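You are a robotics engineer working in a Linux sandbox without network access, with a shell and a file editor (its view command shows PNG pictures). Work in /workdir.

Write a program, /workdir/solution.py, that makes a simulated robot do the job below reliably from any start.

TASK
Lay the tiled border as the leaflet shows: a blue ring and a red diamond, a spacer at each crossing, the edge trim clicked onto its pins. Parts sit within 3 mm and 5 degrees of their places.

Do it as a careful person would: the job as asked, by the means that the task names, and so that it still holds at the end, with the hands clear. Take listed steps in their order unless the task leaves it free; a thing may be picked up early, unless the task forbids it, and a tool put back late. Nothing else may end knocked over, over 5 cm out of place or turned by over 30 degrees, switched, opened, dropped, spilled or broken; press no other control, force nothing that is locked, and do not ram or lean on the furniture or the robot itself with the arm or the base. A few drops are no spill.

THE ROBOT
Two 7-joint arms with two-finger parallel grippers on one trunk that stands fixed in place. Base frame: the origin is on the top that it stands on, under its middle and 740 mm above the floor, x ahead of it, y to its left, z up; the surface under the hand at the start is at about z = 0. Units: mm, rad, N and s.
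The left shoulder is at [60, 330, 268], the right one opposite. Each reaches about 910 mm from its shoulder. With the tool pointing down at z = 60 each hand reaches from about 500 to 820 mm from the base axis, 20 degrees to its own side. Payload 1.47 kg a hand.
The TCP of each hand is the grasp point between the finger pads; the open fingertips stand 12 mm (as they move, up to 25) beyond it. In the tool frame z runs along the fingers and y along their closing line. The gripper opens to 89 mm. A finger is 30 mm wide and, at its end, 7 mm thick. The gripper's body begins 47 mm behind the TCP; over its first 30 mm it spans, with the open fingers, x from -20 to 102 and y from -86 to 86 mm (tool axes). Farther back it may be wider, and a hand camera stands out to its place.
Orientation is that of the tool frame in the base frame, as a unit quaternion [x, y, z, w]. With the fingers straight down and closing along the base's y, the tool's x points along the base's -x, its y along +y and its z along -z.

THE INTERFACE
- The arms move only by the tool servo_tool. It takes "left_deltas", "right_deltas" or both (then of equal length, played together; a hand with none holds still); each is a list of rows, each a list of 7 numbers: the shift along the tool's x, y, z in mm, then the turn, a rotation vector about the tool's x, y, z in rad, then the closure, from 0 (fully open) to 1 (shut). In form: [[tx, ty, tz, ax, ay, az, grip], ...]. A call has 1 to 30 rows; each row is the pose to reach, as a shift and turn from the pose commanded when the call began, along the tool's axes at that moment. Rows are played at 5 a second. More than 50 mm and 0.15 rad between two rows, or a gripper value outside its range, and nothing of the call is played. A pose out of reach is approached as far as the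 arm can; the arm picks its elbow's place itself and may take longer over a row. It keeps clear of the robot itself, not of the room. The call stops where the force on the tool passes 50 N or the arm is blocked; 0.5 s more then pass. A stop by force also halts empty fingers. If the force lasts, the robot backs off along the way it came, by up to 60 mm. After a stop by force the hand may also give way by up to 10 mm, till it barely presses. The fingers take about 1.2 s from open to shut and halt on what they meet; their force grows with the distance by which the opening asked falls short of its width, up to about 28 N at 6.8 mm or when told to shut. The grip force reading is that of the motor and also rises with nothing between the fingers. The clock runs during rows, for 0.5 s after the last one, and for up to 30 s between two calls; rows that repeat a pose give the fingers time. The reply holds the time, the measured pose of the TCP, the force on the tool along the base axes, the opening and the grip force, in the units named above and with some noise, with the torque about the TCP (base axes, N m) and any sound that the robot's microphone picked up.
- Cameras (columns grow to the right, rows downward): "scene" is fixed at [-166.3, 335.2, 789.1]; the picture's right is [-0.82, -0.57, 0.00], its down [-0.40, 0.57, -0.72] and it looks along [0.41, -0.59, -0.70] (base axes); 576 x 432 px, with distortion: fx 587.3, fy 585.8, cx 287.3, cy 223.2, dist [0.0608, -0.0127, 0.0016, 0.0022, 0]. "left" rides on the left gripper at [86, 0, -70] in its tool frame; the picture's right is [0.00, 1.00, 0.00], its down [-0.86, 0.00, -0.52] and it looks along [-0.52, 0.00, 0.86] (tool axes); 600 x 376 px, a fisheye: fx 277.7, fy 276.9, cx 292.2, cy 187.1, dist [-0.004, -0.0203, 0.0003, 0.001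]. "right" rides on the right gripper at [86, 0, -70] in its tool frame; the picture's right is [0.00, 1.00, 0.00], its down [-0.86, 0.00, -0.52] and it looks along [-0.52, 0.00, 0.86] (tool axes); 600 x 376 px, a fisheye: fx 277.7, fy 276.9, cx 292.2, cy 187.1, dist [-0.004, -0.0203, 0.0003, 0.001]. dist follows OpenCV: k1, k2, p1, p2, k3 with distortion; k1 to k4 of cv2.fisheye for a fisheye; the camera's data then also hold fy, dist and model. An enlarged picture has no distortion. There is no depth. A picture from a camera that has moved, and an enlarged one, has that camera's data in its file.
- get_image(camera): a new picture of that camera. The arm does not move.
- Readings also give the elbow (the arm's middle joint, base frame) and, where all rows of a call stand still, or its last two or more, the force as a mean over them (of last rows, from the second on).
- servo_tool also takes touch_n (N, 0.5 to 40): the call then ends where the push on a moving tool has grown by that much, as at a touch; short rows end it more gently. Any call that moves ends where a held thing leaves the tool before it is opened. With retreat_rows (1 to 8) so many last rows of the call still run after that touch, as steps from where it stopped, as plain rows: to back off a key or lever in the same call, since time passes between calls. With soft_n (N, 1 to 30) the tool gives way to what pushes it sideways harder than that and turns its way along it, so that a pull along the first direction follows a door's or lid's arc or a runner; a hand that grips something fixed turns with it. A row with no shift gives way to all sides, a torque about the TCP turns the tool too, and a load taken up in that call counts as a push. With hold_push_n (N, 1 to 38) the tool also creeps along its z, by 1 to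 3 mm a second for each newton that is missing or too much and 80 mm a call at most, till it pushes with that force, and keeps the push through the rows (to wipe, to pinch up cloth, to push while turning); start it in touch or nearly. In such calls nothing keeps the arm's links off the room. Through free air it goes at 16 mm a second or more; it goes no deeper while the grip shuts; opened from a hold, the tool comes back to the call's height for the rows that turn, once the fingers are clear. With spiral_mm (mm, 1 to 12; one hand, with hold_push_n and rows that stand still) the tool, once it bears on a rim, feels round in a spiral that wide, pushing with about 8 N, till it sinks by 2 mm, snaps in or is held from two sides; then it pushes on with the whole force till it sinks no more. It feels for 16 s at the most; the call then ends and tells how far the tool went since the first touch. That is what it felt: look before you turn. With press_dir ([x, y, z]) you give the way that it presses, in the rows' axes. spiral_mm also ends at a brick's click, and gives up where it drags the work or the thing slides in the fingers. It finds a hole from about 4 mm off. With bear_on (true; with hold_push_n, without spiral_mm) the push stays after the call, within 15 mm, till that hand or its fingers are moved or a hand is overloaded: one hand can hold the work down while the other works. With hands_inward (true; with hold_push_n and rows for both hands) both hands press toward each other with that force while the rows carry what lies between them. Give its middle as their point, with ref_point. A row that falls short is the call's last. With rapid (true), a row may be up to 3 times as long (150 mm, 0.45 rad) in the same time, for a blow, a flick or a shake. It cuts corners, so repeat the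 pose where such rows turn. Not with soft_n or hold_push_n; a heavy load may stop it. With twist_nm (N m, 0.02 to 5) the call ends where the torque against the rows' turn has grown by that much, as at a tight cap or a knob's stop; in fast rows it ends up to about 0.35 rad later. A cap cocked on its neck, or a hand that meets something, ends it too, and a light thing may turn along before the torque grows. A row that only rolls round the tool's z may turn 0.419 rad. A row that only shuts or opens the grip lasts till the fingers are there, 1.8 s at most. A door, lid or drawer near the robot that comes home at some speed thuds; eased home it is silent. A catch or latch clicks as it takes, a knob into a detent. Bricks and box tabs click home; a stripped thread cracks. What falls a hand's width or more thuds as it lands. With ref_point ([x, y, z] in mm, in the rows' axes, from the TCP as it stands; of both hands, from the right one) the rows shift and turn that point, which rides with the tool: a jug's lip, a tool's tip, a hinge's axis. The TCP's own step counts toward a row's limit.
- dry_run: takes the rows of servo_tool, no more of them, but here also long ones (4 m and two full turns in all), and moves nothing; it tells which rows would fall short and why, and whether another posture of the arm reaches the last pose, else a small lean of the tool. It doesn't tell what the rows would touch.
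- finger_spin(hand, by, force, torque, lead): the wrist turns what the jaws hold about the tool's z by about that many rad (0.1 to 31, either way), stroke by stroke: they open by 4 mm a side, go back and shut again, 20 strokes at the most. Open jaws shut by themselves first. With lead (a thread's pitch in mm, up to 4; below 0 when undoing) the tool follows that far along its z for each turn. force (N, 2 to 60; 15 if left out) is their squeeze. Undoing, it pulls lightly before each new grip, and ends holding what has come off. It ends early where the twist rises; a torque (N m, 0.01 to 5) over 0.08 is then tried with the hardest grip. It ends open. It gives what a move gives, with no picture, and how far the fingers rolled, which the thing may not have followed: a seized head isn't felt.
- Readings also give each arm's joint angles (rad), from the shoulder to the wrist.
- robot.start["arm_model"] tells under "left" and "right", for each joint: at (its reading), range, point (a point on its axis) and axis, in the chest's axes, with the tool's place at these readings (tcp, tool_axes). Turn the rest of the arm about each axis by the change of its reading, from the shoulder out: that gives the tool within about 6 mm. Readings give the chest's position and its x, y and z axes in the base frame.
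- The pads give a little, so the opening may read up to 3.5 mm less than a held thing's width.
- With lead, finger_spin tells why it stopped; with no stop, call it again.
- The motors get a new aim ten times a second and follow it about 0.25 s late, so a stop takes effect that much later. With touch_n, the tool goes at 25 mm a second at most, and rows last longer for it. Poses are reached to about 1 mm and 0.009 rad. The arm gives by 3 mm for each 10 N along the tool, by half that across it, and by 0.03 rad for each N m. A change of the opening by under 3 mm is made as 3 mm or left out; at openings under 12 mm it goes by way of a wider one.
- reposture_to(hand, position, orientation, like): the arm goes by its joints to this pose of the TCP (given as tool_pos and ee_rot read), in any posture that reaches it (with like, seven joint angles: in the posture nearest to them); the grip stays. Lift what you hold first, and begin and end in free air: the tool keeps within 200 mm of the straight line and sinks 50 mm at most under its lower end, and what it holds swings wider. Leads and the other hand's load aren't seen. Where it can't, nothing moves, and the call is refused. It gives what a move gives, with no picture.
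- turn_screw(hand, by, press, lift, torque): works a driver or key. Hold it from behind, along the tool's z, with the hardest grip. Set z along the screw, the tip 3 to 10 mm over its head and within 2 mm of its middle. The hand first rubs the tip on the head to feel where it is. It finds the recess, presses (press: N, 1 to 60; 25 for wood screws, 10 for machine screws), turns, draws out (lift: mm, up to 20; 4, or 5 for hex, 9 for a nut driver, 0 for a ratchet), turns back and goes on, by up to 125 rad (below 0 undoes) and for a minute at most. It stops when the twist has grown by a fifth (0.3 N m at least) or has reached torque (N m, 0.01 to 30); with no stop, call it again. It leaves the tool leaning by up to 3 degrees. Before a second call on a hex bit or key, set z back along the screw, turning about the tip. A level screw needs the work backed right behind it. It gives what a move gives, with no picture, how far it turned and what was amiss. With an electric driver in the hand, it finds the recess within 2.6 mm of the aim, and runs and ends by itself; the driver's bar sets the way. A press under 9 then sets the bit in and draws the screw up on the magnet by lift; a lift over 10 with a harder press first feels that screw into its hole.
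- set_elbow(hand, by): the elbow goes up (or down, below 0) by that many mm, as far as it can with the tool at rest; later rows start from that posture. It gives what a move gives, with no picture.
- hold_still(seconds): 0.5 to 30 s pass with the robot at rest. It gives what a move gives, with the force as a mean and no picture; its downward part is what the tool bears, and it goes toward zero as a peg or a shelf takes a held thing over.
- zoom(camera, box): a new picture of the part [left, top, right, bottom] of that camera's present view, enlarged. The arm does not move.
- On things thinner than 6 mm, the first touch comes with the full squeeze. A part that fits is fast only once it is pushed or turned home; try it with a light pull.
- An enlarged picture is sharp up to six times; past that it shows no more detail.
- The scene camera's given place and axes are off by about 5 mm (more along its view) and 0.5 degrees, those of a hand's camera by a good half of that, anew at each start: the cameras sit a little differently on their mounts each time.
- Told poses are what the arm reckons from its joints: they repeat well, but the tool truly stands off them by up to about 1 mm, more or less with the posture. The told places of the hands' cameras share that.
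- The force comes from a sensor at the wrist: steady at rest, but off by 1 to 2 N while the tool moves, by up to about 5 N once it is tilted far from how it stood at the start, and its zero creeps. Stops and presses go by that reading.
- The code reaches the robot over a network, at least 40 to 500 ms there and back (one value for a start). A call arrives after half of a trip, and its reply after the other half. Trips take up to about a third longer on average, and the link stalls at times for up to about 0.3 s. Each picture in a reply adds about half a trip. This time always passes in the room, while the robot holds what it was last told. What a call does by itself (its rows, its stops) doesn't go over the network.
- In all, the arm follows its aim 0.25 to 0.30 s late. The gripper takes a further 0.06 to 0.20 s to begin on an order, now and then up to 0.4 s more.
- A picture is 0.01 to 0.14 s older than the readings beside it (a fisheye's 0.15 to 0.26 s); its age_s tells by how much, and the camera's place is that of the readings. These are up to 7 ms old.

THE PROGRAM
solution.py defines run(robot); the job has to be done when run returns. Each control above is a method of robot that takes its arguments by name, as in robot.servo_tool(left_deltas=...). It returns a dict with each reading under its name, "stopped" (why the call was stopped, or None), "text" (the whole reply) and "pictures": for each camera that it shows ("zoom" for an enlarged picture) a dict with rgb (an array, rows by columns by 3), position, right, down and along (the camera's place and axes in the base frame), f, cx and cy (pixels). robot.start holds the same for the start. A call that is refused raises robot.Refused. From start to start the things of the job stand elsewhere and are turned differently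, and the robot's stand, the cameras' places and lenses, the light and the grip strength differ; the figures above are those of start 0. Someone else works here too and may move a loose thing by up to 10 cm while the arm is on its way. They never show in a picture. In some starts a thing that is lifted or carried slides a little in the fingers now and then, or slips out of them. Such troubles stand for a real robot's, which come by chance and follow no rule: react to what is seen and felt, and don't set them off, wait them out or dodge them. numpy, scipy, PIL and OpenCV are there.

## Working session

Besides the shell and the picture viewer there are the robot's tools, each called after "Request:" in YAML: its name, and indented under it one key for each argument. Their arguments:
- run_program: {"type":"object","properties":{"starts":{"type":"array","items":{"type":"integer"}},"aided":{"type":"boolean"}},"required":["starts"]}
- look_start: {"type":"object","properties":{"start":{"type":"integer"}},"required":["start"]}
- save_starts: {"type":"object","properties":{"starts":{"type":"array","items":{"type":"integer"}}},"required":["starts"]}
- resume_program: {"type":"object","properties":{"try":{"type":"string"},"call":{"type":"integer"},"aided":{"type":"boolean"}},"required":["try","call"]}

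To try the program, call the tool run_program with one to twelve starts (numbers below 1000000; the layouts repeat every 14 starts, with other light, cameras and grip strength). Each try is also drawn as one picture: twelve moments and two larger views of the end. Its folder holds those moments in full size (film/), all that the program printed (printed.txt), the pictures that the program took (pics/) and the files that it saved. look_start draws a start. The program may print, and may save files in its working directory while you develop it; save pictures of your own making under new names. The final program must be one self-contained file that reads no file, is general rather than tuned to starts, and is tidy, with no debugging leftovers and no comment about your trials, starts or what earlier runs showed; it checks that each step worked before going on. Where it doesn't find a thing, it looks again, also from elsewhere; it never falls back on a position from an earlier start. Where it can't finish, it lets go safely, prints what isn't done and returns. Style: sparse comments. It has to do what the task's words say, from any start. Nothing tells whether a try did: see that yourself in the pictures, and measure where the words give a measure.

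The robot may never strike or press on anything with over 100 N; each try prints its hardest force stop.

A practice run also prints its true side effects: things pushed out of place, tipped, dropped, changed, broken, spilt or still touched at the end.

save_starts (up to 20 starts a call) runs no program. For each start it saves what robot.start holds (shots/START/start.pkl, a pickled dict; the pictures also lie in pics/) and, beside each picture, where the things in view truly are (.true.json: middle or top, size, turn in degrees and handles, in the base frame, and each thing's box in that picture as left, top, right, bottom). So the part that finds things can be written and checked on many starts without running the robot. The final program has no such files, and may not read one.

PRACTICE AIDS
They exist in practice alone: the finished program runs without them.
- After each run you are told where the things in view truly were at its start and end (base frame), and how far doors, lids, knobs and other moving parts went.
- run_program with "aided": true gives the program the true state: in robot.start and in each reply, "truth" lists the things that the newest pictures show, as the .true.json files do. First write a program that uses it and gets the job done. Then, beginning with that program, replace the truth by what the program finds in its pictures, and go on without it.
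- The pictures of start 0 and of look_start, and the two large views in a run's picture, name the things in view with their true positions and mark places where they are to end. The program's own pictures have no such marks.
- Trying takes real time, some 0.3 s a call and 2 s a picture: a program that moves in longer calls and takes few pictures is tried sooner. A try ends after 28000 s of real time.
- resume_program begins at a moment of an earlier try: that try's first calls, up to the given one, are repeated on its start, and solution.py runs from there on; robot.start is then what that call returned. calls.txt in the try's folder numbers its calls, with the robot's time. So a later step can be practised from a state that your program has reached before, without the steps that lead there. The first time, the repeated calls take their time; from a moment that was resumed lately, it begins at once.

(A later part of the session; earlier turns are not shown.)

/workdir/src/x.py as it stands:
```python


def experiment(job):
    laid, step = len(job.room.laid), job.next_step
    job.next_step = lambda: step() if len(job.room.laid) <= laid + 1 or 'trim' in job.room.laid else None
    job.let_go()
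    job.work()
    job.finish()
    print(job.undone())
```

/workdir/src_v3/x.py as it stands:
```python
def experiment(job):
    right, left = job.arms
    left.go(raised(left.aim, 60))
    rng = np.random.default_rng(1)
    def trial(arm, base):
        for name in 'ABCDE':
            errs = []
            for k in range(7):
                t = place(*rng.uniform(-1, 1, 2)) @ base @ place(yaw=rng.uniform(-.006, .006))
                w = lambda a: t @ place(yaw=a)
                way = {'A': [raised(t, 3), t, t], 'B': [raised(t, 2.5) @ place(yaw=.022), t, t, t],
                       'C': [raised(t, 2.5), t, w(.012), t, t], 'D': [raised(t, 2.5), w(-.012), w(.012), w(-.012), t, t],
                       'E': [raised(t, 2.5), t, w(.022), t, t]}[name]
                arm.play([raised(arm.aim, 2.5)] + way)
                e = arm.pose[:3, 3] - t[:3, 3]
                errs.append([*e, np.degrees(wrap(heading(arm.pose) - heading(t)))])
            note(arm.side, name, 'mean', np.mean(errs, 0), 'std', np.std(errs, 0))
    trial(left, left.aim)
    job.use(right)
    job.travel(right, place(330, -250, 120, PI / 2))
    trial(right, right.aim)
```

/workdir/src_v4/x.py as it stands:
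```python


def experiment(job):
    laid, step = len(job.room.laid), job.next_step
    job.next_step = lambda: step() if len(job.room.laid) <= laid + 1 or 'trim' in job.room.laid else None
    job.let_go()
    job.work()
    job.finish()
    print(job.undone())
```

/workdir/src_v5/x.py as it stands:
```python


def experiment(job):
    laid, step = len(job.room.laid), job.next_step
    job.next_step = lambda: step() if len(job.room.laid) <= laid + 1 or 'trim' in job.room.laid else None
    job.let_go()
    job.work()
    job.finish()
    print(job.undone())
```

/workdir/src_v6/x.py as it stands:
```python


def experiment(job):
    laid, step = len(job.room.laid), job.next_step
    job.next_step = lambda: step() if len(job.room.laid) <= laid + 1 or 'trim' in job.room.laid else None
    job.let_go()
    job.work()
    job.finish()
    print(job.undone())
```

```bash
cd /workdir && ls && cat build.sh && wc -l src/*.py && diff -r src src_v6 | head -200
```

```text
__pycache__
build.sh
pics
runs
shots
solution.py
src
src_v1
src_v2
src_v3
src_v4
src_v5
src_v6
start0
tmp
#!/bin/bash
cd /workdir
if [ "$1" = final ]; then cat src/[abcd].py | grep -v '#DEV' > solution.py
elif [ "$1" = exp ]; then cat src/[abcd].py src/z.py src/state.py src/y.py src/x.py > solution.py
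elif [ "$1" = phantom ]; then cat src/[abcd].py src/z.py src/v.py > solution.py
elif [ "$1" = drop ]; then cat src/[abcd].py src/z.py src/w.py > solution.py
elif [ "$1" = expdrop ]; then cat src/[abcd].py src/z.py src/w.py src/state.py src/y.py src/x.py > solution.py
else cat src/[abcd].py src/z.py > solution.py; fi
python3 -m py_compile solution.py && wc -l solution.py
   438 src/a.py
   301 src/b.py
   445 src/c.py
   819 src/d.py
     1 src/state.py
    17 src/v.py
    31 src/w.py
     9 src/x.py
    24 src/y.py
    34 src/z.py
  2119 total
diff -r src/d.py src_v6/d.py
15,18d14
< def inward(column):
<     return (column == 0) - (column == 3)
< 
< 
228d223
<             self.disturbed |= count > 80 and share < 0.15
496c491
<         """The slots whose turn it is."""
---
>         """(slot, colour, pose) of the tiles whose turn it is."""
499c494
<                 return slots
---
>                 return [(slot, colour(slot), self.slot_pose(slot)) for slot in slots]
502,514d496
<     def hemmed_in(self, slot):
<         """Whether a later part is already there, where a finger would have to go."""
<         row, column = slot
<         later = (1, column) if row == 0 else 'trim' if slot in SLID_IN else (1, column + inward(column))
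<         return later in self.room.laid
< 
<     def landing(self, slot):
<         """Where a tile is let go: in its place, in front of it, or just above it where it is hemmed in."""
<         row, column = slot
<         if self.hemmed_in(slot):
<             return raised(self.on_board(1.8 if row else -1.8, 1.6 * inward(column)) @ self.slot_pose(slot), 7)
<         return self.on_board(-9.5 * (slot in SLID_IN), 0) @ self.slot_pose(slot)
< 
516,520c498,499
<         room, slots = self.room, self.open_slots()
<         for k in range(3):
<             if k in room.laid and any(column - k in (0, 1) for _, column in slots):
<                 room.loose.append(room.laid.pop(k))
<         plan = self.fetch([(slot, colour(slot), self.landing(slot), 0.5 * (slot[1] in (1, 2))) for slot in slots])
---
>         plan = self.fetch([(slot, kind, self.on_board(-9.5 * (slot in SLID_IN), 0) @ goal, 0.5 * (slot[1] in (1, 2)))
>                            for slot, kind, goal in self.open_slots()])
523c502,503
<         arm, (row, column), hemmed = plan.arm, plan.slot, self.hemmed_in(plan.slot)
---
>         arm, (row, column) = plan.arm, plan.slot
>         inward = (column == 0) - (column == 3)
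525,526c505,506
<             sideways = 1.6 if (row, column + inward(column)) in room.laid else gap
<             off_rails = np.eye(4) if hemmed else self.on_board(-gap * (row == 0), inward(column) * sideways)
---
>             sideways = 1.6 if (row, column + inward) in self.room.laid else gap
>             off_rails = self.on_board(-gap * (row == 0), inward * sideways)
529c509
<             drop = pose[2, 3] - plan.goal[2, 3]
---
>             drop = pose[2, 3] - FACE
538,543c518,520
<         if hemmed:
<             arm.go(raised(arm.aim, 1.5))
<         else:
<             pose = self.in_hand(plan, (90, 85), FACE)
<             arm.hop_to(levelled(plan.goal, 0) @ inv(levelled(pose, 0)) @ arm.pose, 0.25, 0.3)
<         self.release(plan, at_height(plan.goal, FACE))
---
>         pose = self.in_hand(plan, (90, 85), FACE)
>         arm.hop_to(levelled(plan.goal, 0) @ inv(levelled(pose, 0)) @ arm.pose, 0.25, 0.3)
>         self.release(plan, plan.goal)
587d563
<         self.disturbed = True
663d638
<             self.disturbed = True
Only in src: v.py
```

```bash
cd /workdir && cat src/d.py
```

```text
# ---------------------------------------------------------------- the job

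SLID_IN = ((1, 1), (1, 2))
ORDER = ([(0, column) for column in range(4)], [(1, 0), (1, 3)], SLID_IN)
COUNTS = {'blue': 4, 'red': 4, 'spacer': 3, 'trim': 1}
NUDGES = ((0, 0, 0), (-22, 30, 0.15), (10, -25, -0.1))


def colour(slot):
    return 'blue' if slot[1] > 1 else 'red'


def inward(column):
    return (column == 0) - (column == 3)


class Job:
    def __init__(self, robot):
        self.robot = robot
        self.arms = [Arm(robot, 'right'), Arm(robot, 'left')]
        self.room = self.carrying = self.lost = None
        self.failed, self.crooked = collections.Counter(), set()
        self.searches, self.unsure, self.disturbed, self.clicked, self.inspected = 0, False, False, False, False

    # ------------------------------------------------------------ getting about

    def use(self, arm):
        """Parks the other arm, and first sets either right whose shoulder has wound up."""
        for other in sorted(self.arms, key=lambda other: other.parked):
            if not other.parked and (other is not arm or other.twisted):
                self.travel(other, PARKS[other.side])
                if other.twisted:
                    other.untwist()
                other.keep_elbow_up()
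                other.parked = True

    def way_to(self, arm, pose, opening, then=(), tries=3):
        """A clear way that the arm can follow, and from whose end it can go on."""
        ways = self.room.routes(arm, arm.aim, pose, opening)
        return next((way for way in itertools.islice(ways, tries) if arm.reaches([*way, *then])), None)

    def travel(self, arm, pose):
        free = self.room is None or min(arm.aim[2, 3], pose[2, 3]) > 230
        way = [pose] if free else self.way_to(arm, pose, 88.9 * (1 - arm.closure), tries=20)
        if way is None:
            raise Trouble(f'no clear way for the {arm.side} arm')
        arm.go(*way)

    def go_to_one(self, spots, opening, down=0, onto=None):
        """Brings an arm to the cheapest (cost, pose) that it reaches, and from which it can go down."""
        options = []
        for arm, (cost, pose) in itertools.product(self.arms, spots):
            ease = min(arm.ease(pose), arm.ease(raised(pose, -down)))
            turn = abs(arm.unfold(pose) - arm.unfold(arm.aim))[3]
            if ease > 0:
                options.append((cost + 1.5 * arm.parked + max(0, 25 - ease) / 5 + turn / 4, arm, pose))
        for _, arm, pose in sorted(options, key=lambda o: o[0])[:30]:
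            if self.room.room_for(arm, [pose] + [raised(pose, -down)] * bool(onto), opening, onto) > (0 if onto else 3):
                self.use(arm)
                if way := self.way_to(arm, pose, max(opening, arm.opening), [raised(pose, -down)], 2):
                    arm.ask(opening)
                    arm.go(*way, rest=2)
                    return arm
        raise Trouble('a place is out of reach')

    # ------------------------------------------------------------ looking round

    def look_round(self, arm, nudge):
        self.use(arm)
        arm.ask(89)
        views = []
        for x, y, z, yaw in LOOKOUTS[arm.side]:
            self.travel(arm, place(x + nudge[0], y + nudge[1], z, yaw + nudge[2]))
            views.append(arm.look())
        return views

    def look_at_board(self, arm, board, yaws):
        self.use(arm)
        arm.ask(89)
        views = []
        for yaw in yaws:
            spots = (board @ place(x, y, 175, yaw) for x, y in ((0, 0), (0, 50), (20, 90), (0, 130)))
            self.travel(arm, next((pose for pose in spots if arm.ease(pose) > 40), board @ place(0, 170, 175, yaw)))
            views.append(arm.look(apply(board, lattice((-88, -133, BED), (78, 133, BED), 40))))
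        return views

    def explore(self):
        """Finds the board and the parts, and from three sides of the board how each camera sits."""
        views, board, nudge = [], None, NUDGES[self.searches % 3]
        self.searches += 1
        for arm in self.arms[::-1]:
            own = self.look_round(arm, nudge)
            learn_tint(arm.camera, own)
            views += own
            board = find_board(views) if board is None else board
            if board is not None:
                board = calibrate(arm.camera, self.look_at_board(arm, board, (-PI / 2, PI, PI / 2)), board)
            note('board', arm.side, None if board is None else show(board), arm.camera.mount * (1, 1, 1, 57, 57, 57))  #DEV
        if board is None or not all(arm.camera.mount.any() for arm in self.arms):
            raise Trouble('the board was not found')
        self.room = Room(board)
        self.take_stock(views)

    def take_stock(self, views):
        room, board = self.room, self.room.board
        bed = (board, *np.array(BOARD_BOXES[0], float))
        bare, table = table_map(views)
        covered = table & ~bare & ~footprint(bed, 14)
        allowed = table & (standing(covered, board[0, 3]) < 100) & ~footprint(bed, 2)
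        parts = find_tiles(views, allowed) + find_spacers(views, allowed)
        for part in parts:
            allowed &= ~footprint(part.box(), 2)
        if 'trim' not in room.laid:
            parts += find_trim(views, allowed)
        odd = [part for part in room.loose if not part.ready]
        parts = odd + [part for part in parts if all(old.gap(part) > 5 for old in odd)]
        tents = standing(covered, board[0, 3]) > 100
        tents = cv2.dilate(tents.astype(np.uint8), np.ones((37, 1), np.uint8)) > 0
        for part in parts:
            covered &= ~(footprint(part.box(), 4) | footprint(part.box(), 20) & ~tents)
        room.loose = parts
        room.survey(table, without_specks(covered, 4, 250))
        note('stock', ' '.join(f'{p.kind[0]}({p.pose[0, 3]:.0f},{p.pose[1, 3]:.0f})' for p in parts))  #DEV

    def search(self):
        """Looks over the whole table again. What is missing then may be on the board, or be an unknown shape."""
        room, nudge = self.room, NUDGES[self.searches % 3]
        self.searches += 1
        arms = sorted(self.arms, key=lambda arm: arm.parked)
        self.take_stock([view for arm in arms for view in self.look_round(arm, nudge)])
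        self.unsure, views = False, None
        for kind, count in COUNTS.items():
            if sum(part.kind == kind for part in room.parts) < count:
                views = views or self.look_at_board(self.arms[0], room.board, (PI / 2, -PI / 2))
                found = self.retrieve(views, Part(kind, room.board))
                if not found and not self.lost and (spots := room.newly_covered()):
                    self.lost = Part(kind, spots[self.failed['shape'] % len(spots)])
                    self.failed['shape'] += 1
        note('  newly covered', *map(show, room.newly_covered()))  #DEV

    def look_for_lost(self):
        """Looks from two sides at where a part was last; then from two others, and more widely."""
        lost, self.lost, self.unsure = self.lost, None, True
        (x, y), taken = lost.pose[:2, 3], []
        spots = [(np.hypot(*off) / 25, k * PI / 4, off) for off in lattice((-80, -80), (80, 80), 40) for k in range(8)]
        for size, z in ((170 if lost.kind == 'trim' else 125, 160), (200, 190)):
            views = []
            for gap in (0.5, 2):
                arm = self.go_to_one([(cost + 3 * any(abs(wrap(yaw - other)) < 0.9 for other in taken),
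                                       place(*off + (x, y), z, yaw))
                                      for cost, yaw, off in spots if not taken or abs(wrap(yaw - taken[-1])) > gap], 89)
                views.append(arm.look(lattice((x - size, y - size, 15), (x + size, y + size, 15), 50)))
                taken.append(heading(arm.aim))
            if self.retrieve(views, lost):
                self.unsure = False
                return

    def retrieve(self, views, last):
        room = self.room
        part = find_lost(views, last, room.parts, room.boxes())
        if part is None:
            return False
        pose = part.pose
        if part.kind == 'trim':
            fall = (pose[:2, 3] - last.pose[:2, 3]) * (1 if last.up == 'top' else -1)
            pose = pose @ place(yaw=PI * (pose[:2, 0] @ (last.pose[:2, 0] if last.up == 'side' else fall) < 0))
            part.lay(pose, 'back' if (last.up, part.up) == ('back', 'top') else part.up)
        if lean(pose) < 0.15 and pose[2, 3] < part.height + 3.5 - 15 * lean(pose):
            part.pose = levelled(pose, part.height)
        for ground in (0, BED, FACE) if lean(pose) > 1.6 else ():
            if abs(sunk := ground + 8.6 - apply(pose, DISC)[2]) < 2.5:
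                part.pose = raised(pose, sunk)
        self.disturbed |= room.near_board(part)
        room.survey(room.table, room.covered & ~(footprint(part.box(), 20) & room.once_bare))
        if (slot := self.slot_of(part)) is None:
            room.loose.append(part)
        elif part.kind in TILES:
            part.pose, room.laid[slot] = levelled(pose, FACE), part
            self.crooked.add(slot)
        else:
            room.laid[slot] = part
        return True

    def slot_of(self, part):
        """The free slot that a part lies in, or into which a tile can be slid."""
        if part.up != 'top' and not (part.kind == 'trim' and part.up == 'back' and part.pose[2, 3] < FACE + 2):
            return None
        if part.kind in TILES:
            slots = [slot for slot in itertools.product((0, 1), range(4)) if colour(slot) == part.kind]
            period, slack = 2 * PI, (13, 13, 2, 0.3, 0.05)
        elif part.kind == 'spacer':
            slots, period, slack = range(3), PI / 2, (2.5, 2.5, 2.5, 0.1, 0.1)
        else:
            slots, period, slack = ['trim'], PI, (1.5, 3, 9, 0.014, 0.15)
        for slot in slots:
            miss = inv(self.proper(slot)) @ part.pose
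            off = np.r_[miss[:3, 3], wrap(heading(miss), period), lean(miss)]
            if slot not in self.room.laid and (abs(off) < slack).all():
                return slot
        return None

    def lose(self, part, why):
        room = self.room
        room.loose = [other for other in room.loose if other is not part]
        room.laid = {slot: other for slot, other in room.laid.items() if other is not part}
        self.lost = part
        raise Trouble(why)

    def align(self, view, centre, subject=None):
        """Sets a view of the board right by the board and by the tiles that lie on it."""
        room = self.room
        others = [part for part in room.laid.values() if part is not subject]
        in_way = [part.box(1.5) for part in [subject, *others] if part and (part is subject or part.kind not in TILES)]
        tiles = [part for part in others if part.kind in TILES and apart(part.pose, centre) < 130]
        things = [(view, board_edges(apply(inv(room.board), view.eye)), in_way + [part.box(0.6) for part in others])]
        things += [(view, TILES[tile.kind], in_way) for tile in tiles]
        frame = place(*centre[:2, 3], FACE)
        poses = [room.board] + [tile.pose for tile in tiles]
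        x, found = refine(things, lambda x: [frame @ motion(x) @ inv(frame) @ T for T in poses],
                          (0.8, 0.8, 0.5, 0.001, 0.001, 0.002), (2.5, 1.5, 0.8, 0.6))
        if sum(share * count for share, count in found) > 40:
            view.shift = frame @ inv(motion(x)) @ inv(frame) @ view.shift
        note('   study', apply(view.shift, frame[:3, 3]) - frame[:3, 3], ' '.join(f'{s:.2f}/{n}' for s, n in found))  #DEV
        keep(view, [(t[1], T, t[2]) for t, T in zip(things, poses)])  #DEV
        for tile, (share, count) in zip(tiles, found[1:]):
            self.disturbed |= count > 80 and share < 0.15
            if count > 80 and share < 0.9 and subject is not None and apart(tile.pose, centre) < 90:
                pose, better = fit([view], tile, tile.pose, (1, 1, 0, 0, 0, 0.02), (2.5, 1.2, 0.6), in_way)
                note('   moved?', show(inv(room.board) @ tile.pose), show(inv(room.board) @ pose), f'{share:.2f} {better:.2f}')  #DEV
                if better > max(share + 0.1, 0.85):
                    tile.pose = pose

    def study(self, arm, subject, extent):
        """A close view of a part on or over the board."""
        board = self.room.board
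        middle = apply(inv(board), subject.pose[:3, 3])
        lo, hi = np.maximum(middle[:2] - extent, (-88, -122)), np.minimum(middle[:2] + extent, (66, 122))
        view = arm.look(apply(board, lattice((*lo, FACE - 4), (*hi, FACE - 4), 20)))
        view.shift = arm.shift
        self.align(view, subject.pose, subject)
        arm.shift = view.shift
        return view

    def inspect(self):
        """Measures all that has been laid, from both ends of the board."""
        room, arm = self.room, self.arms[0]
        views = self.look_at_board(arm, room.board, (PI / 2, -PI / 2)[::1 if heading(arm.aim) > 0 else -1])
        for view in views:
            self.align(view, room.board)
        for slot, part in [item for item in room.laid.items() if item[0] != 'trim' or self.clicked]:
            boxes = [other.box() for other in room.laid.values()
                     if other is not part and (other.kind == 'spacer' or part.kind == 'spacer')]
            spread = (2, 2, 0, 0, 0, 0.04) if part.kind in TILES else (1, 1, 2, 0.02, 0.02, 0.01)
            pose, share = best_fit(views, part, [part.pose, self.proper(slot)], spread, (4, 2.5, 1.5, 0.8), boxes)
            miss = inv(self.proper(slot)) @ pose
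            note('  inspect', slot, show(miss), f'{share:.2f}')  #DEV
            for view in views: keep(view, [(part.edges(view), pose, boxes)])  #DEV
            if share < 0.45 or part.kind not in TILES and np.linalg.norm(miss[:3, 3]) > 4:
                self.lose(part, f'a {part.kind} part has left its place')
            if part.kind in TILES:
                part.pose = pose
        final = self.clicked
        for slot, part in room.laid.items():
            if part.kind in TILES and not (self.close(slot, 2.2, 0.06) if final else self.straight(slot, 3)):
                self.crooked.add(slot)
        self.disturbed, self.inspected = False, final and not self.crooked

    # ------------------------------------------------------------ fetching

    def way_with(self, plan, start, before=(), tries=3):
        """A way with the part from `start` to above its goal; `before` leads the arm to `start`."""
        arm = plan.arm
        lifted = raised(start, max(12, FACE + 7 - plan.part.lowest(start @ inv(plan.grip))))
        for way in itertools.islice(self.room.routes(arm, lifted, plan.hover, plan.width, plan), tries):
            if arm.reaches([*before, start, lifted, *way, plan.goal @ plan.grip]):
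                return [lifted] + way
        return None

    def workable(self, plan):
        self.use(plan.arm)
        there = self.way_to(plan.arm, plan.above(70), plan.wide, [plan.pick], 2)
        return there and self.way_with(plan, plan.pick, there)

    def choose(self, wishes):
< truncated lines 287-525 >
...laid else gap
            off_rails = np.eye(4) if hemmed else self.on_board(-gap * (row == 0), inward(column) * sideways)
            pose = self.in_hand(plan, (90, 85))
            arm.go_exactly(self.correction(arm, pose, off_rails @ plan.goal) @ arm.aim)
            drop = pose[2, 3] - plan.goal[2, 3]
            went = arm.lower(drop + 3, 3.5, 3)
            note('  down', round(went, 1), 'of', round(drop, 1))  #DEV
            if went > drop - 3.5:
                break
            arm.go_exactly(raised(arm.aim, went + 2))
        else:
            self.disturbed = True
            raise Trouble('a tile does not go down')
        if hemmed:
            arm.go(raised(arm.aim, 1.5))
        else:
            pose = self.in_hand(plan, (90, 85), FACE)
            arm.hop_to(levelled(plan.goal, 0) @ inv(levelled(pose, 0)) @ arm.pose, 0.25, 0.3)
        self.release(plan, at_height(plan.goal, FACE))
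        self.crooked.add(plan.slot)
        self.true_up(plan.slot, arm)

    def close(self, slot, shift, turn):
        miss = inv(self.slot_pose(slot)) @ self.room.laid[slot].pose
        return np.linalg.norm(miss[:2, 3]) < shift and abs(heading(miss)) < turn

    def straight(self, slot, tries):
        """Whether a tile lies well enough to leave room for the spacers."""
        slits = min(self.crossing(k)[1].min() for k in range(3) if slot[1] - k in (0, 1))
        note('    slits', slot, round(slits, 2))  #DEV
        return (self.close(slot, 0.25 + 0.07 * tries, 0.006 + 0.0015 * tries)
                or self.close(slot, 1.2, 0.025) and slits > (2.9, 2.65)[slot[0]] - 0.05 * tries)

    def true_up(self, slot, arm=None):
        """Checks a laid tile and slides it to its place with the fingertips on its face."""
        tile, lag, last = self.room.laid[slot], 0.55, None
        arm = arm or self.go_to_one([(0, place(*tile.pose[:2, 3], 98, k * PI / 2)) for k in range(4)], 22, 46)
        for tries in range(9):
            arm.go(at_height(arm.aim, max(arm.aim[2, 3], 75)), place(*tile.pose[:2, 3], 98, heading(arm.aim)), rest=2)
            view, goal = self.study(arm, tile, (90, 85)), self.slot_pose(slot)
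            spacers = [part.box(1) for part in self.room.laid.values() if part.kind == 'spacer']
            pose, share = best_fit([view], tile, [tile.pose, goal if last is None else last],
                                   (2, 2, 0.1, 0.002, 0.002, 0.03), (4, 2.5, 1.5, 0.7, 0.5), spacers)
            keep(view, [(TILES[tile.kind], pose, ())])  #DEV
            if share < 0.6:
                self.lose(tile, 'a tile does not lie flat in its place')
            tile.pose = levelled(pose, FACE)
            miss, turn = goal[:2, 3] - pose[:2, 3], wrap(heading(goal) - heading(pose))
            note('  tile', slot, 'off', -miss, round(-np.degrees(turn), 2), f'{share:.2f}')  #DEV
            if self.straight(slot, tries) or (spacers or tries > 6) and tries > 1 and self.close(slot, 2, 0.05):
                return self.crooked.remove(slot)
            if last is not None and apart(last, pose) < 0.15:
                lag += 0.3
            arm.ask(22)
            arm.go_exactly(at_height(arm.aim, 70), place(*pose[:2, 3], FACE + fingertip(22) + 3, heading(arm.aim)))
            arm.lower(6, 2.5, 1.5)
            turn = (turn + 0.008 * np.sign(turn)) * (abs(turn) > 0.005)
            length = np.linalg.norm(miss)
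            miss *= (length > 0.2) * (1 + (lag + 0.04 * length) / max(length, 0.2))
            pressed, aim = raised(arm.aim, -1.1), place(*miss, -1.7) @ swivelled(arm.aim, turn)
            arm.move(pressed, pressed, aim, aim, aim, raised(aim, 6), step=3, rest=0)
            last, tile.pose = tile.pose, goal
        self.disturbed = True
        raise Trouble('a tile could not be set straight')

    # ------------------------------------------------------------ spacers

    def crossing(self, k):
        """The middle of the free cross between four tiles, and the widths of its two slits."""
        room = self.room
        frame = room.board @ place(0, CROSSINGS[k])
        lo, hi = np.full(2, -9.0), np.full(2, 9.0)
        for slot in itertools.product((0, 1), (k, k + 1)):
            pose = inv(frame) @ (room.laid[slot].pose if slot in room.laid else self.slot_pose(slot))
            pose = place(*pose[:2, 3], 0, wrap(heading(pose), PI / 2))
            side = np.sign(pose[:2, 3])
            near = apply(pose, np.c_[-side * np.array([[25, 25], [25, 15], [15, 25]]), np.zeros(3)])
            for axis in (0, 1):
                edge = near[[0, axis + 1], axis]
                if side[axis] > 0:
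                    hi[axis] = min(hi[axis], *edge)
                else:
                    lo[axis] = max(lo[axis], *edge)
        return frame @ place(*(lo + hi) / 2, FACE + 16.5), hi - lo

    def set_spacer(self):
        room = self.room
        plan = self.fetch([(k, 'spacer', self.crossing(k)[0] @ place(yaw=turn * PI / 2), 0.0)
                           for k in range(3) if k not in room.laid for turn in range(4)])
        if plan is None:
            return
        arm, foot = plan.arm, place(z=-25.5)
        for tries, offset in enumerate(((0, 0), (0, 0), (0, 0), (0, 0.4), (0, -0.4), (0.4, 0), (-0.4, 0))):
            pose = self.in_hand(plan, (48, 48))
            middle, _ = self.crossing(plan.slot)
            plan.goal = place(*middle[:3, 3], heading(plan.goal))
            move = self.correction(arm, pose @ foot, place(*offset) @ plan.goal @ foot)
            goal = move @ arm.pose
            arm.go_exactly(move @ arm.aim)
            arm.hop_to(goal, 0.3)
            drop = (move @ pose)[2, 3] + arm.aim[2, 3] - goal[2, 3] - plan.goal[2, 3]
            went = arm.lower(drop + 3.5, 3, 1.3)
            if went < drop - 3 and tries:
                went += arm.lower(drop + 3.5 - went, 8, 1.3)
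            note('  down', round(went, 1), 'of', round(drop, 1), 'slits', self.crossing(plan.slot)[1])  #DEV
            if went > drop - 2:
                break
            arm.go_exactly(raised(arm.aim, went + 12 - drop))
        else:
            self.disturbed = True
            raise Trouble('a spacer does not go in')
        self.release(plan, plan.goal)
        arm.go(raised(arm.aim, 45), rest=2)
        view = self.study(arm, plan.part, (48, 48))
        tiles = [part.box() for part in room.laid.values() if part.kind in TILES]
        pose, share = fit([view], plan.part, plan.goal, (0.5, 0.5, 2, 0.03, 0.03, 0.03), (2, 1, 0.6), tiles)
        note('  spacer', show(inv(room.board) @ pose), f'{share:.2f}')  #DEV
        keep(view, [(plan.part.edges(view), pose, tiles)])  #DEV
        if share < 0.5 or pose[2, 3] > plan.goal[2, 3] + 2.5:
            self.lose(plan.part, 'a spacer does not sit in its crossing')

    # ------------------------------------------------------------ trim

    def lay_trim(self):
        seat, low = self.proper('trim'), DEPTHS['trim'] + 0.9
        plan = self.fetch([('trim', 'trim', raised(seat, low), 0.0)])
        if plan is None:
            return
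        arm = plan.arm
        for _ in range(4):
            pose = self.in_hand(plan, (50, 125))
            move, down = self.correction(arm, pose, seat), pose[2, 3] - 16 - 24.5
            over, goal = move @ arm.aim, move @ arm.pose
            arm.go_exactly(self.on_board(-2, 0) @ over)
            if arm.lower(down, 4, 3) > down - 1.5 and self.onto_pins(arm, raised(over, -down), goal):
                break
            arm.go_exactly(over)
        else:
            self.disturbed = True
            raise Trouble('the trim does not find its pins')
        self.release(plan, seat)
        arm.go(raised(arm.aim, 50))

    def onto_pins(self, arm, start, goal):
        """Lowers the held trim till the inner finger is just above the tiles."""
        def left():
            return (arm.shift @ arm.pose)[2, 3] - fingertip(14) - FACE - 0.7

        arm.go(start, step=3)
        arm.hop_to(goal, 0.3)
        arm.lower(left(), 4, 1.5)
        note('  down, left', round(left(), 1), show(arm.pose), arm.force)  #DEV
        for radius in (1.2, 1.8):
            if left() > 0.8 or arm.force[2] > 1:
                arm.wiggle(min(left() + 0.3, 2.5), radius)
                note('  wiggle, left', round(left(), 1), show(arm.pose), arm.force)  #DEV
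        return left() < 1.2

    def press_trim(self):
        seat, trim = self.proper('trim'), self.room.laid['trim']
        spots = [(abs(y) / 20, seat @ place(0, y, fingertip(0) + 46, yaw))
                 for y in (0, 20, -20, 40, -40, 60, -60) for yaw in (PI / 2, -PI / 2)]
        arm = self.go_to_one(spots, 0, 54)
        view, snaps = self.study(arm, trim, (50, 125)), arm.snaps
        guesses = [seat @ motion(np.array([0, 0, z, tilt, 0, 0]))
                   for z, tilt in ((1.5, 0), (4, 0.04), (4, -0.04), (8, 0))]
        _, share = best_fit([view], trim, guesses + [trim.pose], (0.7, 0.7, 1, 0.01, 0.005, 0.005), (2, 1, 0.6))
        note('  trim', show(inv(seat) @ _), f'{share:.2f}')  #DEV
        if share < 0.5:
            self.lose(trim, 'the trim does not lie on its pins')
        above = inv(arm.shift) @ raised(arm.aim, -32)
        for radius in (1.3, 1.8, 2.4, None):
            arm.go_exactly(above)
            top = 14 - arm.lower(18, 3, 2)
            note('  touch', round(top, 1))  #DEV
            if not -3 < top < 11.5:
                self.lose(trim, 'the trim does not lie on its pins')
            if top < 2.6 or radius is None:
                break
            arm.wiggle(2, radius)
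        for force in (18, 28, 38, None):
            if force:
                arm.play([arm.aim] * 8, hold_push_n=force, soft_n=3)
            else:
                arm.play([raised(arm.aim, -z) for z in (1.3, 2.6, 2.6, 2.6)])
            note('  press', force, show(arm.pose), arm.force, brief(arm.reply))  #DEV
            if arm.snaps > snaps:
                break
        arm.play([arm.aim] * 6, hold_push_n=2)
        note('  eased', show(arm.pose), arm.force)  #DEV
        arm.move(raised(arm.aim, 30), step=10)
        arm.go(raised(above, 55))
        self.clicked, trim.pose = any(arm.snaps for arm in self.arms), seat
        if not self.clicked:
            self.failed['press'] += 1
            if self.failed['press'] % 2 == 0:
                self.unseat(trim, top < 1)
            raise Trouble('the trim does not click')

    def unseat(self, trim, flush):
        """Lifts one end of the trim, past the tiles, onto the top of its pin. A trim that went all the
        way down without a click is upside down, which its looks don't tell."""
        seat = self.proper('trim')
        spots = [(0, seat @ place(0, 121.3 * side, fingertip(14) - 6.3 + 45, side * turn))
                 for side in (1, -1) for turn in (PI / 2, -PI / 2)]
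        arm = self.go_to_one(spots, 20, 45)
        self.study(arm, trim, (50, 125))
        low = inv(arm.shift) @ raised(arm.aim, -45)
        arm.go_exactly(raised(low, 12))
        arm.hop_to(raised(low, 12), 0.3)
        if arm.lower(12, 4, 2) > 9.5:
            arm.grip(0)
            arm.go(raised(arm.aim, 15), self.on_board(-6, 0) @ raised(arm.aim, 15), step=3)
            arm.lower(5, 3, 1.5)
            note('  unseat', show(arm.pose), arm.opening)  #DEV
            arm.grip(20)
        trim.lay(raised(seat, 5), 'back' if flush else 'top')
        self.lose(trim, 'the trim has to be laid anew')

    # ------------------------------------------------------------ the whole

    def let_go(self):
        """Sets down what is still held, on a free spot if it can, and lifts the open hands clear."""
        plan = self.carrying
        if plan:
            arm, part = plan.arm, plan.part
            part.pose = arm.wake @ inv(plan.grip)
            arm.play([arm.aim] * 3)
            if arm.opening > plan.width - 4:
                self.failed[plan.key] += 0.7
                part.pose = arm.pose @ inv(plan.grip)
                for aside in itertools.islice(self.room.side_plans(arm, part, plan.grip, False, lambda _: True), 4):
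                    if way := self.way_with(aside, arm.aim):
                        if arm.move(way[0], step=12) and arm.move(*way[1:]):
                            arm.move(raised(aside.goal @ aside.grip, 30))
                        break
                if arm.opening > plan.width - 4:
                    arm.lower(70, 3.5, 3)
                part.pose = arm.pose @ inv(plan.grip)
            self.carrying, self.lost = None, part
        for arm in self.arms:
            if not arm.parked and arm.aim[2, 3] < 110:
                if arm.closure == 1:
                    arm.grip(min(arm.opening + 8, 89))
                arm.move(at_height(arm.aim, 120), step=15)

    def next_step(self):
        room = self.room
        if room is None:
            return self.explore
        self.crooked &= set(room.laid)
        steps = [(self.lost, self.look_for_lost), (self.unsure, self.search),
                 (any(not part.grounded for part in room.loose), lambda: self.fetch([])),
                 (self.disturbed, self.inspect), (self.crooked, lambda: self.true_up(min(self.crooked))),
                 (self.open_slots(), self.lay_tile), (any(k not in room.laid for k in range(3)), self.set_spacer),
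                 ('trim' not in room.laid, self.lay_trim), (not self.clicked, self.press_trim),
                 (not self.inspected, self.inspect)]
        return next((step for due, step in steps if due), None)

    def undone(self):
        laid = self.room.laid if self.room else {}
        tiles = sum(isinstance(slot, tuple) and slot not in self.crooked for slot in laid)
        spacers = sum(k in laid for k in range(3))
        return [text for text, due in ((f'{8 - tiles} tiles', tiles < 8), (f'{3 - spacers} spacers', spacers < 3),
                                       ('the trim', not self.clicked), ('the last check', not self.inspected)) if due]

    def work(self):
        """Takes step after step till all is done, or till too many in a row bring no progress."""
        best = idle = 0
        while (step := self.next_step()) and idle < 36:
            try:
                step()
            except Exception as trouble:
                note('TROUBLE', trouble, '' if isinstance(trouble, Trouble) else traceback.format_exc())  #DEV
                print('Setback:', trouble)
                with contextlib.suppress(Trouble, self.robot.Refused):
                    self.let_go()
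            done = len(self.room.laid) if self.room else 0
            best, idle = max(best, done), 0 if done > best else idle + 1 + 2 * (step in (self.explore, self.search))

    def finish(self):
        self.let_go()
        for arm in self.arms:
            arm.ask(89)
        self.use(None)


def run(robot):
    job = Job(robot)
    try:
        job.work()
    finally:
        with contextlib.suppress(Trouble, robot.Refused):
            job.finish()
        print('Not done: ' + ', '.join(job.undone()) if job.undone() else 'The border is laid.')
```

```bash
cd /workdir && sed -n 285,528p src/d.py
```

```text
    def choose(self, wishes):
        """A plan that lays a part, or else one that brings a part to where it can be got at."""
        room = self.room
        due = [part for part in room.loose if any(part.kind == wish[1] for wish in wishes)]
        strays = [part for part in room.loose if not (part.ready if part in due else part.grounded)]
        wanted = strays or due
        if not wanted:
            self.unsure = True
            raise Trouble('a part was not found')
        options = []
        for arm in () if strays else self.arms:
            plans = [(cost + 4 * self.failed[plan.key] + 1.5 * arm.parked, plan)
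                     for cost, plan in room.direct_plans(arm, wanted, wishes) if self.failed[plan.key] < 2]
            options.append(sorted(plans, key=lambda p: p[0])[:6])
        for plans in sorted(filter(None, options), key=lambda plans: plans[0][0]):
            for _, plan in plans:
                if self.workable(plan):
                    return plan

        def can_be_laid(part, dearest):
            return any(cost < dearest for arm in self.arms for cost, _ in room.direct_plans(arm, [part], wishes))

        if strays:
            aims = [(wanted, lambda part: any(room.holds(arm, part, True) for arm in self.arms))]
        else:
            aims = [(wanted, functools.partial(can_be_laid, dearest=dearest)) for dearest in (3.2, 7)]
        aims += [([part], lambda part: all(part.gap(other) > 65 for other in wanted))
                 for part in room.in_the_way(self.arms, wanted)]
        for parts, suits in aims:
            if plan := self.choose_aside(parts, suits):
                return plan
        self.failed['reach'] += 1
        if self.failed['reach'] % 2:
            self.unsure = True
            raise Trouble('a part is out of reach')
        return self.drag(wanted[0])

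    def choose_aside(self, parts, suits):
        holds = [(cost + 1.5 * arm.parked + 3 * self.failed[Plan(arm, part, grip).key], arm, part, grip, fits)
                 for arm in self.arms for part in parts for cost, grip, fits in self.room.holds(arm, part, False)[:10]]
        for _, arm, part, grip, fits in sorted(holds, key=lambda h: h[0])[:20]:
            if self.failed[Plan(arm, part, grip).key] < 2:
                plans = self.room.side_plans(arm, part, grip, fits, suits)
                for plan in itertools.islice(plans, 2 if part.ready else 4):
                    if self.workable(plan):
                        return plan
        return None

    def drag(self, part):
        """Draws a part that the jaws can't get round toward free space, with the fingertips on it."""
        points, (x, y, z) = apply(part.pose, lattice(part.lo, part.hi, 9)), part.middle
        points[:, 2] = z
        shift = max(ring(24, 0, 12), key=lambda s: sum(self.room.room_at(points + s * k, part) for k in (0.3, 0.6, 1)))
        z += (9 if part.toppled else part.height / 2) + fingertip(0) + 35
        spots = [place(x, y, z, k * PI / 4) @ pitched(pitch) for k in range(8) for pitch in (0, 0.25, -0.25)]
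        spots = [(9 * lean(pose), place(*pose[:2, 2] * fingertip(0)) @ pose) for pose in spots]
        arm = self.go_to_one(spots, 0, 33, part)
        note('  drag', part.kind, show(part.pose), shift)  #DEV
        arm.lower(42, 3, 3)
        self.disturbed |= self.room.near_board(part)
        arm.move(raised(arm.aim, -0.7), place(*shift[:2], -0.7) @ arm.aim, step=3, touch_n=20)
        self.lose(part, 'a part had to be drawn clear')

    def spot(self, arm, part):
        """Measures a loose part from close by."""
        view = arm.look(None if part.kind == 'trim' else part.pose[:3, 3] + lattice((-42, -42, -8), (42, 42, -8), 21))
        guesses, spread, reaches = [part.pose], (4, 4, 0, 0, 0, 0.05), (6, 4, 2, 1, 0.8)
        if not part.grounded:
            spread, reaches = (1.5, 1.5, 0 if part.toppled else 1, 0.03, 0.03, 0.03), (3, 2, 1, 0.8)
        elif part.kind == 'trim' or part.up != 'top':
            spread = (4, 4, 0.7, 0, 0, 0.05)
        elif part.kind == 'spacer':
            guesses = [part.pose @ place(yaw=k * PI / 8) for k in (0, 2, 1, -1)]
            spread, reaches = (3, 3, 0, 0, 0, 0.2), (5, 3, 1.5, 0.7)
        pose, share = best_fit([view], part, guesses, spread, reaches, axes=np.eye(4), enough=0.95,
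                               on_table=part.grounded)
        note('  spot', part.kind, show(pose), f'{share:.2f} moved {apart(pose, part.pose):.1f}')  #DEV
        keep(view, [(part.edges(view, part.grounded), pose, ())])  #DEV
        if share < 0.55:
            self.lose(part, 'a part is not where it was')
        part.pose = at_height(pose, part.height) if part.grounded else pose

    def fetch(self, wishes):
        """Brings a part to just above a wished place; None where one was only put aside."""
        for _ in range(4):
            plan = self.choose(wishes)
            arm, part, planned = plan.arm, plan.part, plan.pick
            note('plan', arm.side, part.kind, show(part.pose), 'pick', show(plan.pick), '->', plan.slot, show(plan.goal))  #DEV
            arm.ask(plan.wide)
            self.travel(arm, plan.above(70))
            arm.keep_elbow_up()
            self.failed[plan.key] += 1
            self.spot(arm, part)
            self.failed[plan.key] -= 1
            if apart(planned, plan.pick) > 6 or abs(wrap(heading(planned) - heading(plan.pick))) > 0.15:
                continue
            way = self.way_with(plan, plan.pick)
            if way and self.room.room_for(arm, [plan.pick], plan.wide, part) > 0.3:
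                self.take(plan, way)
                return self.put_down(plan) if plan.slot is None else plan
        raise Trouble('a part could not be got at')

    def take(self, plan, way):
        arm, part = plan.arm, plan.part
        self.failed[plan.key] += 1
        arm.go_exactly(plan.above(24))
        short = 24 - arm.lower(24, 5, 4.8, plan.up)
        if short > (2 if part.grounded else 5):
            self.lose(part, 'the fingers met something')
        if short > 2:
            plan.grip = inv(part.pose) @ arm.aim
        arm.grip(0)
        note('  grip', arm.opening, arm.reply[arm.side + '_grip_force'])  #DEV
        if not -3.5 < arm.opening - plan.width < (5.5 if part.toppled else 2):
            self.lose(part, 'the grip missed')
        self.carrying = plan
        self.room.loose.remove(part)
        arm.go(way[0], step=12, rest=0)
        arm.go_exactly(*way[1:])
        self.check_hold(plan)
        self.failed[plan.key] -= 0.7

    def check_hold(self, plan):
        if plan.arm.opening < plan.width - 4:
            raise Trouble('a part slipped from the fingers')

    def release(self, plan, pose):
        self.check_hold(plan)
        self.carrying, plan.part.pose = None, pose
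        if plan.slot is None:
            self.room.loose.append(plan.part)
        else:
            self.room.laid[plan.slot] = plan.part
        rolled = abs(plan.arm.aim[2, 1]) > 0.5
        plan.arm.grip(plan.width + 3 if rolled else plan.wide if plan.slot is None else plan.width + 6)

    def put_down(self, plan):
        arm, put = plan.arm, plan.goal @ plan.grip
        arm.go(raised(put, 28))
        went = arm.lower(32, 3.5, 3)
        self.check_hold(plan)
        if went < 17:
            self.room.bare = self.room.bare & ~footprint((plan.goal, plan.part.lo, plan.part.hi), 10)
            self.unsure = True
            raise Trouble('something lay on the spot')
        self.release(plan, plan.goal)
        if lean(plan.goal) > 0.3:
            plan.part.lay(*settled(plan.part, plan.goal))
            self.lost = self.room.loose.pop()
            arm.go(place(*20 * arm.aim[:3, 2]) @ arm.aim, step=5)
        arm.go(raised(arm.aim, 60))

    def in_hand(self, plan, extent, top=None):
        """Where the held part is; `top` is the height of its top where it bears on something."""
        arm, part = plan.arm, plan.part
        self.check_hold(plan)
        part.pose = arm.shift @ arm.pose @ inv(plan.grip)
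        view = self.study(arm, part, extent)
        hand = view.shift @ arm.pose
        pad = hand @ place(z=3 - fingertip(plan.width))
        spread = np.array([3, 0.7, 0.6, 0.005, 0.06, 0.15 if part.kind == 'spacer' else 0.01])
        slides = sorted(itertools.product((0, 5, -5, 10, -10), (0, -1.5, -3.5), (0, 0.1, -0.1, 0.25, -0.25)),
                        key=lambda s: abs(s[0]) + abs(s[1]) + 30 * abs(s[2]))
        guesses = [pad @ place(x, 0, z) @ pitched(pitch) @ inv(pad) @ hand @ inv(plan.grip) for x, z, pitch in slides]
        view.camera.margin = 1.0 if part.kind == 'spacer' else -3.5
        pose, share = best_fit([view], part, guesses[:12], spread, (3, 2, 1, 0.5, 0.5), axes=hand, enough=0.9)
        if share < 0.75:
            pose, share = best_fit([view], part, guesses, spread, (3, 2, 1, 0.5, 0.5), axes=hand)
        if top is not None and lean(pose) < 0.04 and abs(pose[2, 3] - top) < 3:
            ray = pose[:3, 3] - view.eye
            pose = place(*ray * (top - pose[2, 3]) / ray[2]) @ pose
            pose, share = fit([view], part, pose, spread * (1, 1, 0.12, 1, 1, 1), (1.5, 1, 0.5, 0.5), axes=hand)
        view.camera.margin = 1.2
        note('  held', show(inv(self.room.board) @ pose), f'{share:.2f} slid', show(inv(hand) @ pose @ plan.grip))  #DEV
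        keep(view, [(part.edges(view), pose, ())])  #DEV
        if share < 0.55 or lean(pose) > 0.22:
            raise Trouble('a part has shifted in the fingers')
        part.pose, plan.grip = pose, inv(pose) @ hand
        return pose

    def correction(self, arm, pose, goal):
        """The motion that takes a held part over its goal at its present height, and upright if it can."""
        goal = at_height(goal, pose[2, 3])
        if lean(pose) < 0.025 or not arm.reaches([goal @ inv(pose) @ arm.aim]):
            pose = levelled(pose, pose[2, 3])
        return goal @ inv(pose)

    def on_board(self, x, y):
        return self.room.board @ place(x, y) @ inv(self.room.board)

    def proper(self, slot):
        """The pose in which a laid part belongs."""
        if isinstance(slot, tuple):
            return self.slot_pose(slot)
        pose = self.room.board @ (place(-59.5, 0, FACE) if slot == 'trim' else place(0, CROSSINGS[slot], FACE + 16.5))
        if slot != 'trim' and slot in self.room.laid:
            pose = pose @ place(yaw=round(heading(inv(pose) @ self.room.laid[slot].pose) / (PI / 2)) * PI / 2)
        return pose

    # ------------------------------------------------------------ tiles

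    def slot_pose(self, slot):
        """Each motif's corner points to its crossing; a front tile lines up with the one behind it."""
        room, (row, column) = self.room, slot
        x, y = ROWS[row], COLUMNS[column]
        if row and (0, column) in room.laid:
            y = np.clip((inv(room.board) @ room.laid[0, column].pose)[1, 3], max(y - 0.4, -79.9), min(y + 0.4, 79.9))
        return room.board @ place(x, y, FACE, np.arctan2(1 if column % 2 == 0 else -1, -np.sign(x)) - PI / 4)

    def open_slots(self):
        """The slots whose turn it is."""
        for slots in ORDER:
            if slots := [slot for slot in slots if slot not in self.room.laid]:
                return slots
        return []

    def hemmed_in(self, slot):
        """Whether a later part is already there, where a finger would have to go."""
        row, column = slot
        later = (1, column) if row == 0 else 'trim' if slot in SLID_IN else (1, column + inward(column))
        return later in self.room.laid

    def landing(self, slot):
        """Where a tile is let go: in its place, in front of it, or just above it where it is hemmed in."""
        row, column = slot
        if self.hemmed_in(slot):
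            return raised(self.on_board(1.8 if row else -1.8, 1.6 * inward(column)) @ self.slot_pose(slot), 7)
        return self.on_board(-9.5 * (slot in SLID_IN), 0) @ self.slot_pose(slot)

    def lay_tile(self):
        room, slots = self.room, self.open_slots()
        for k in range(3):
            if k in room.laid and any(column - k in (0, 1) for _, column in slots):
                room.loose.append(room.laid.pop(k))
        plan = self.fetch([(slot, colour(slot), self.landing(slot), 0.5 * (slot[1] in (1, 2))) for slot in slots])
        if plan is None:
            return
        arm, (row, column), hemmed = plan.arm, plan.slot, self.hemmed_in(plan.slot)
        for gap in (2.2, 3.5, 5):
            sideways = 1.6 if (row, column + inward(column)) in room.laid else gap
            off_rails = np.eye(4) if hemmed else self.on_board(-gap * (row == 0), inward(column) * sideways)
            pose = self.in_hand(plan, (90, 85))
            arm.go_exactly(self.correction(arm, pose, off_rails @ plan.goal) @ arm.aim)
```

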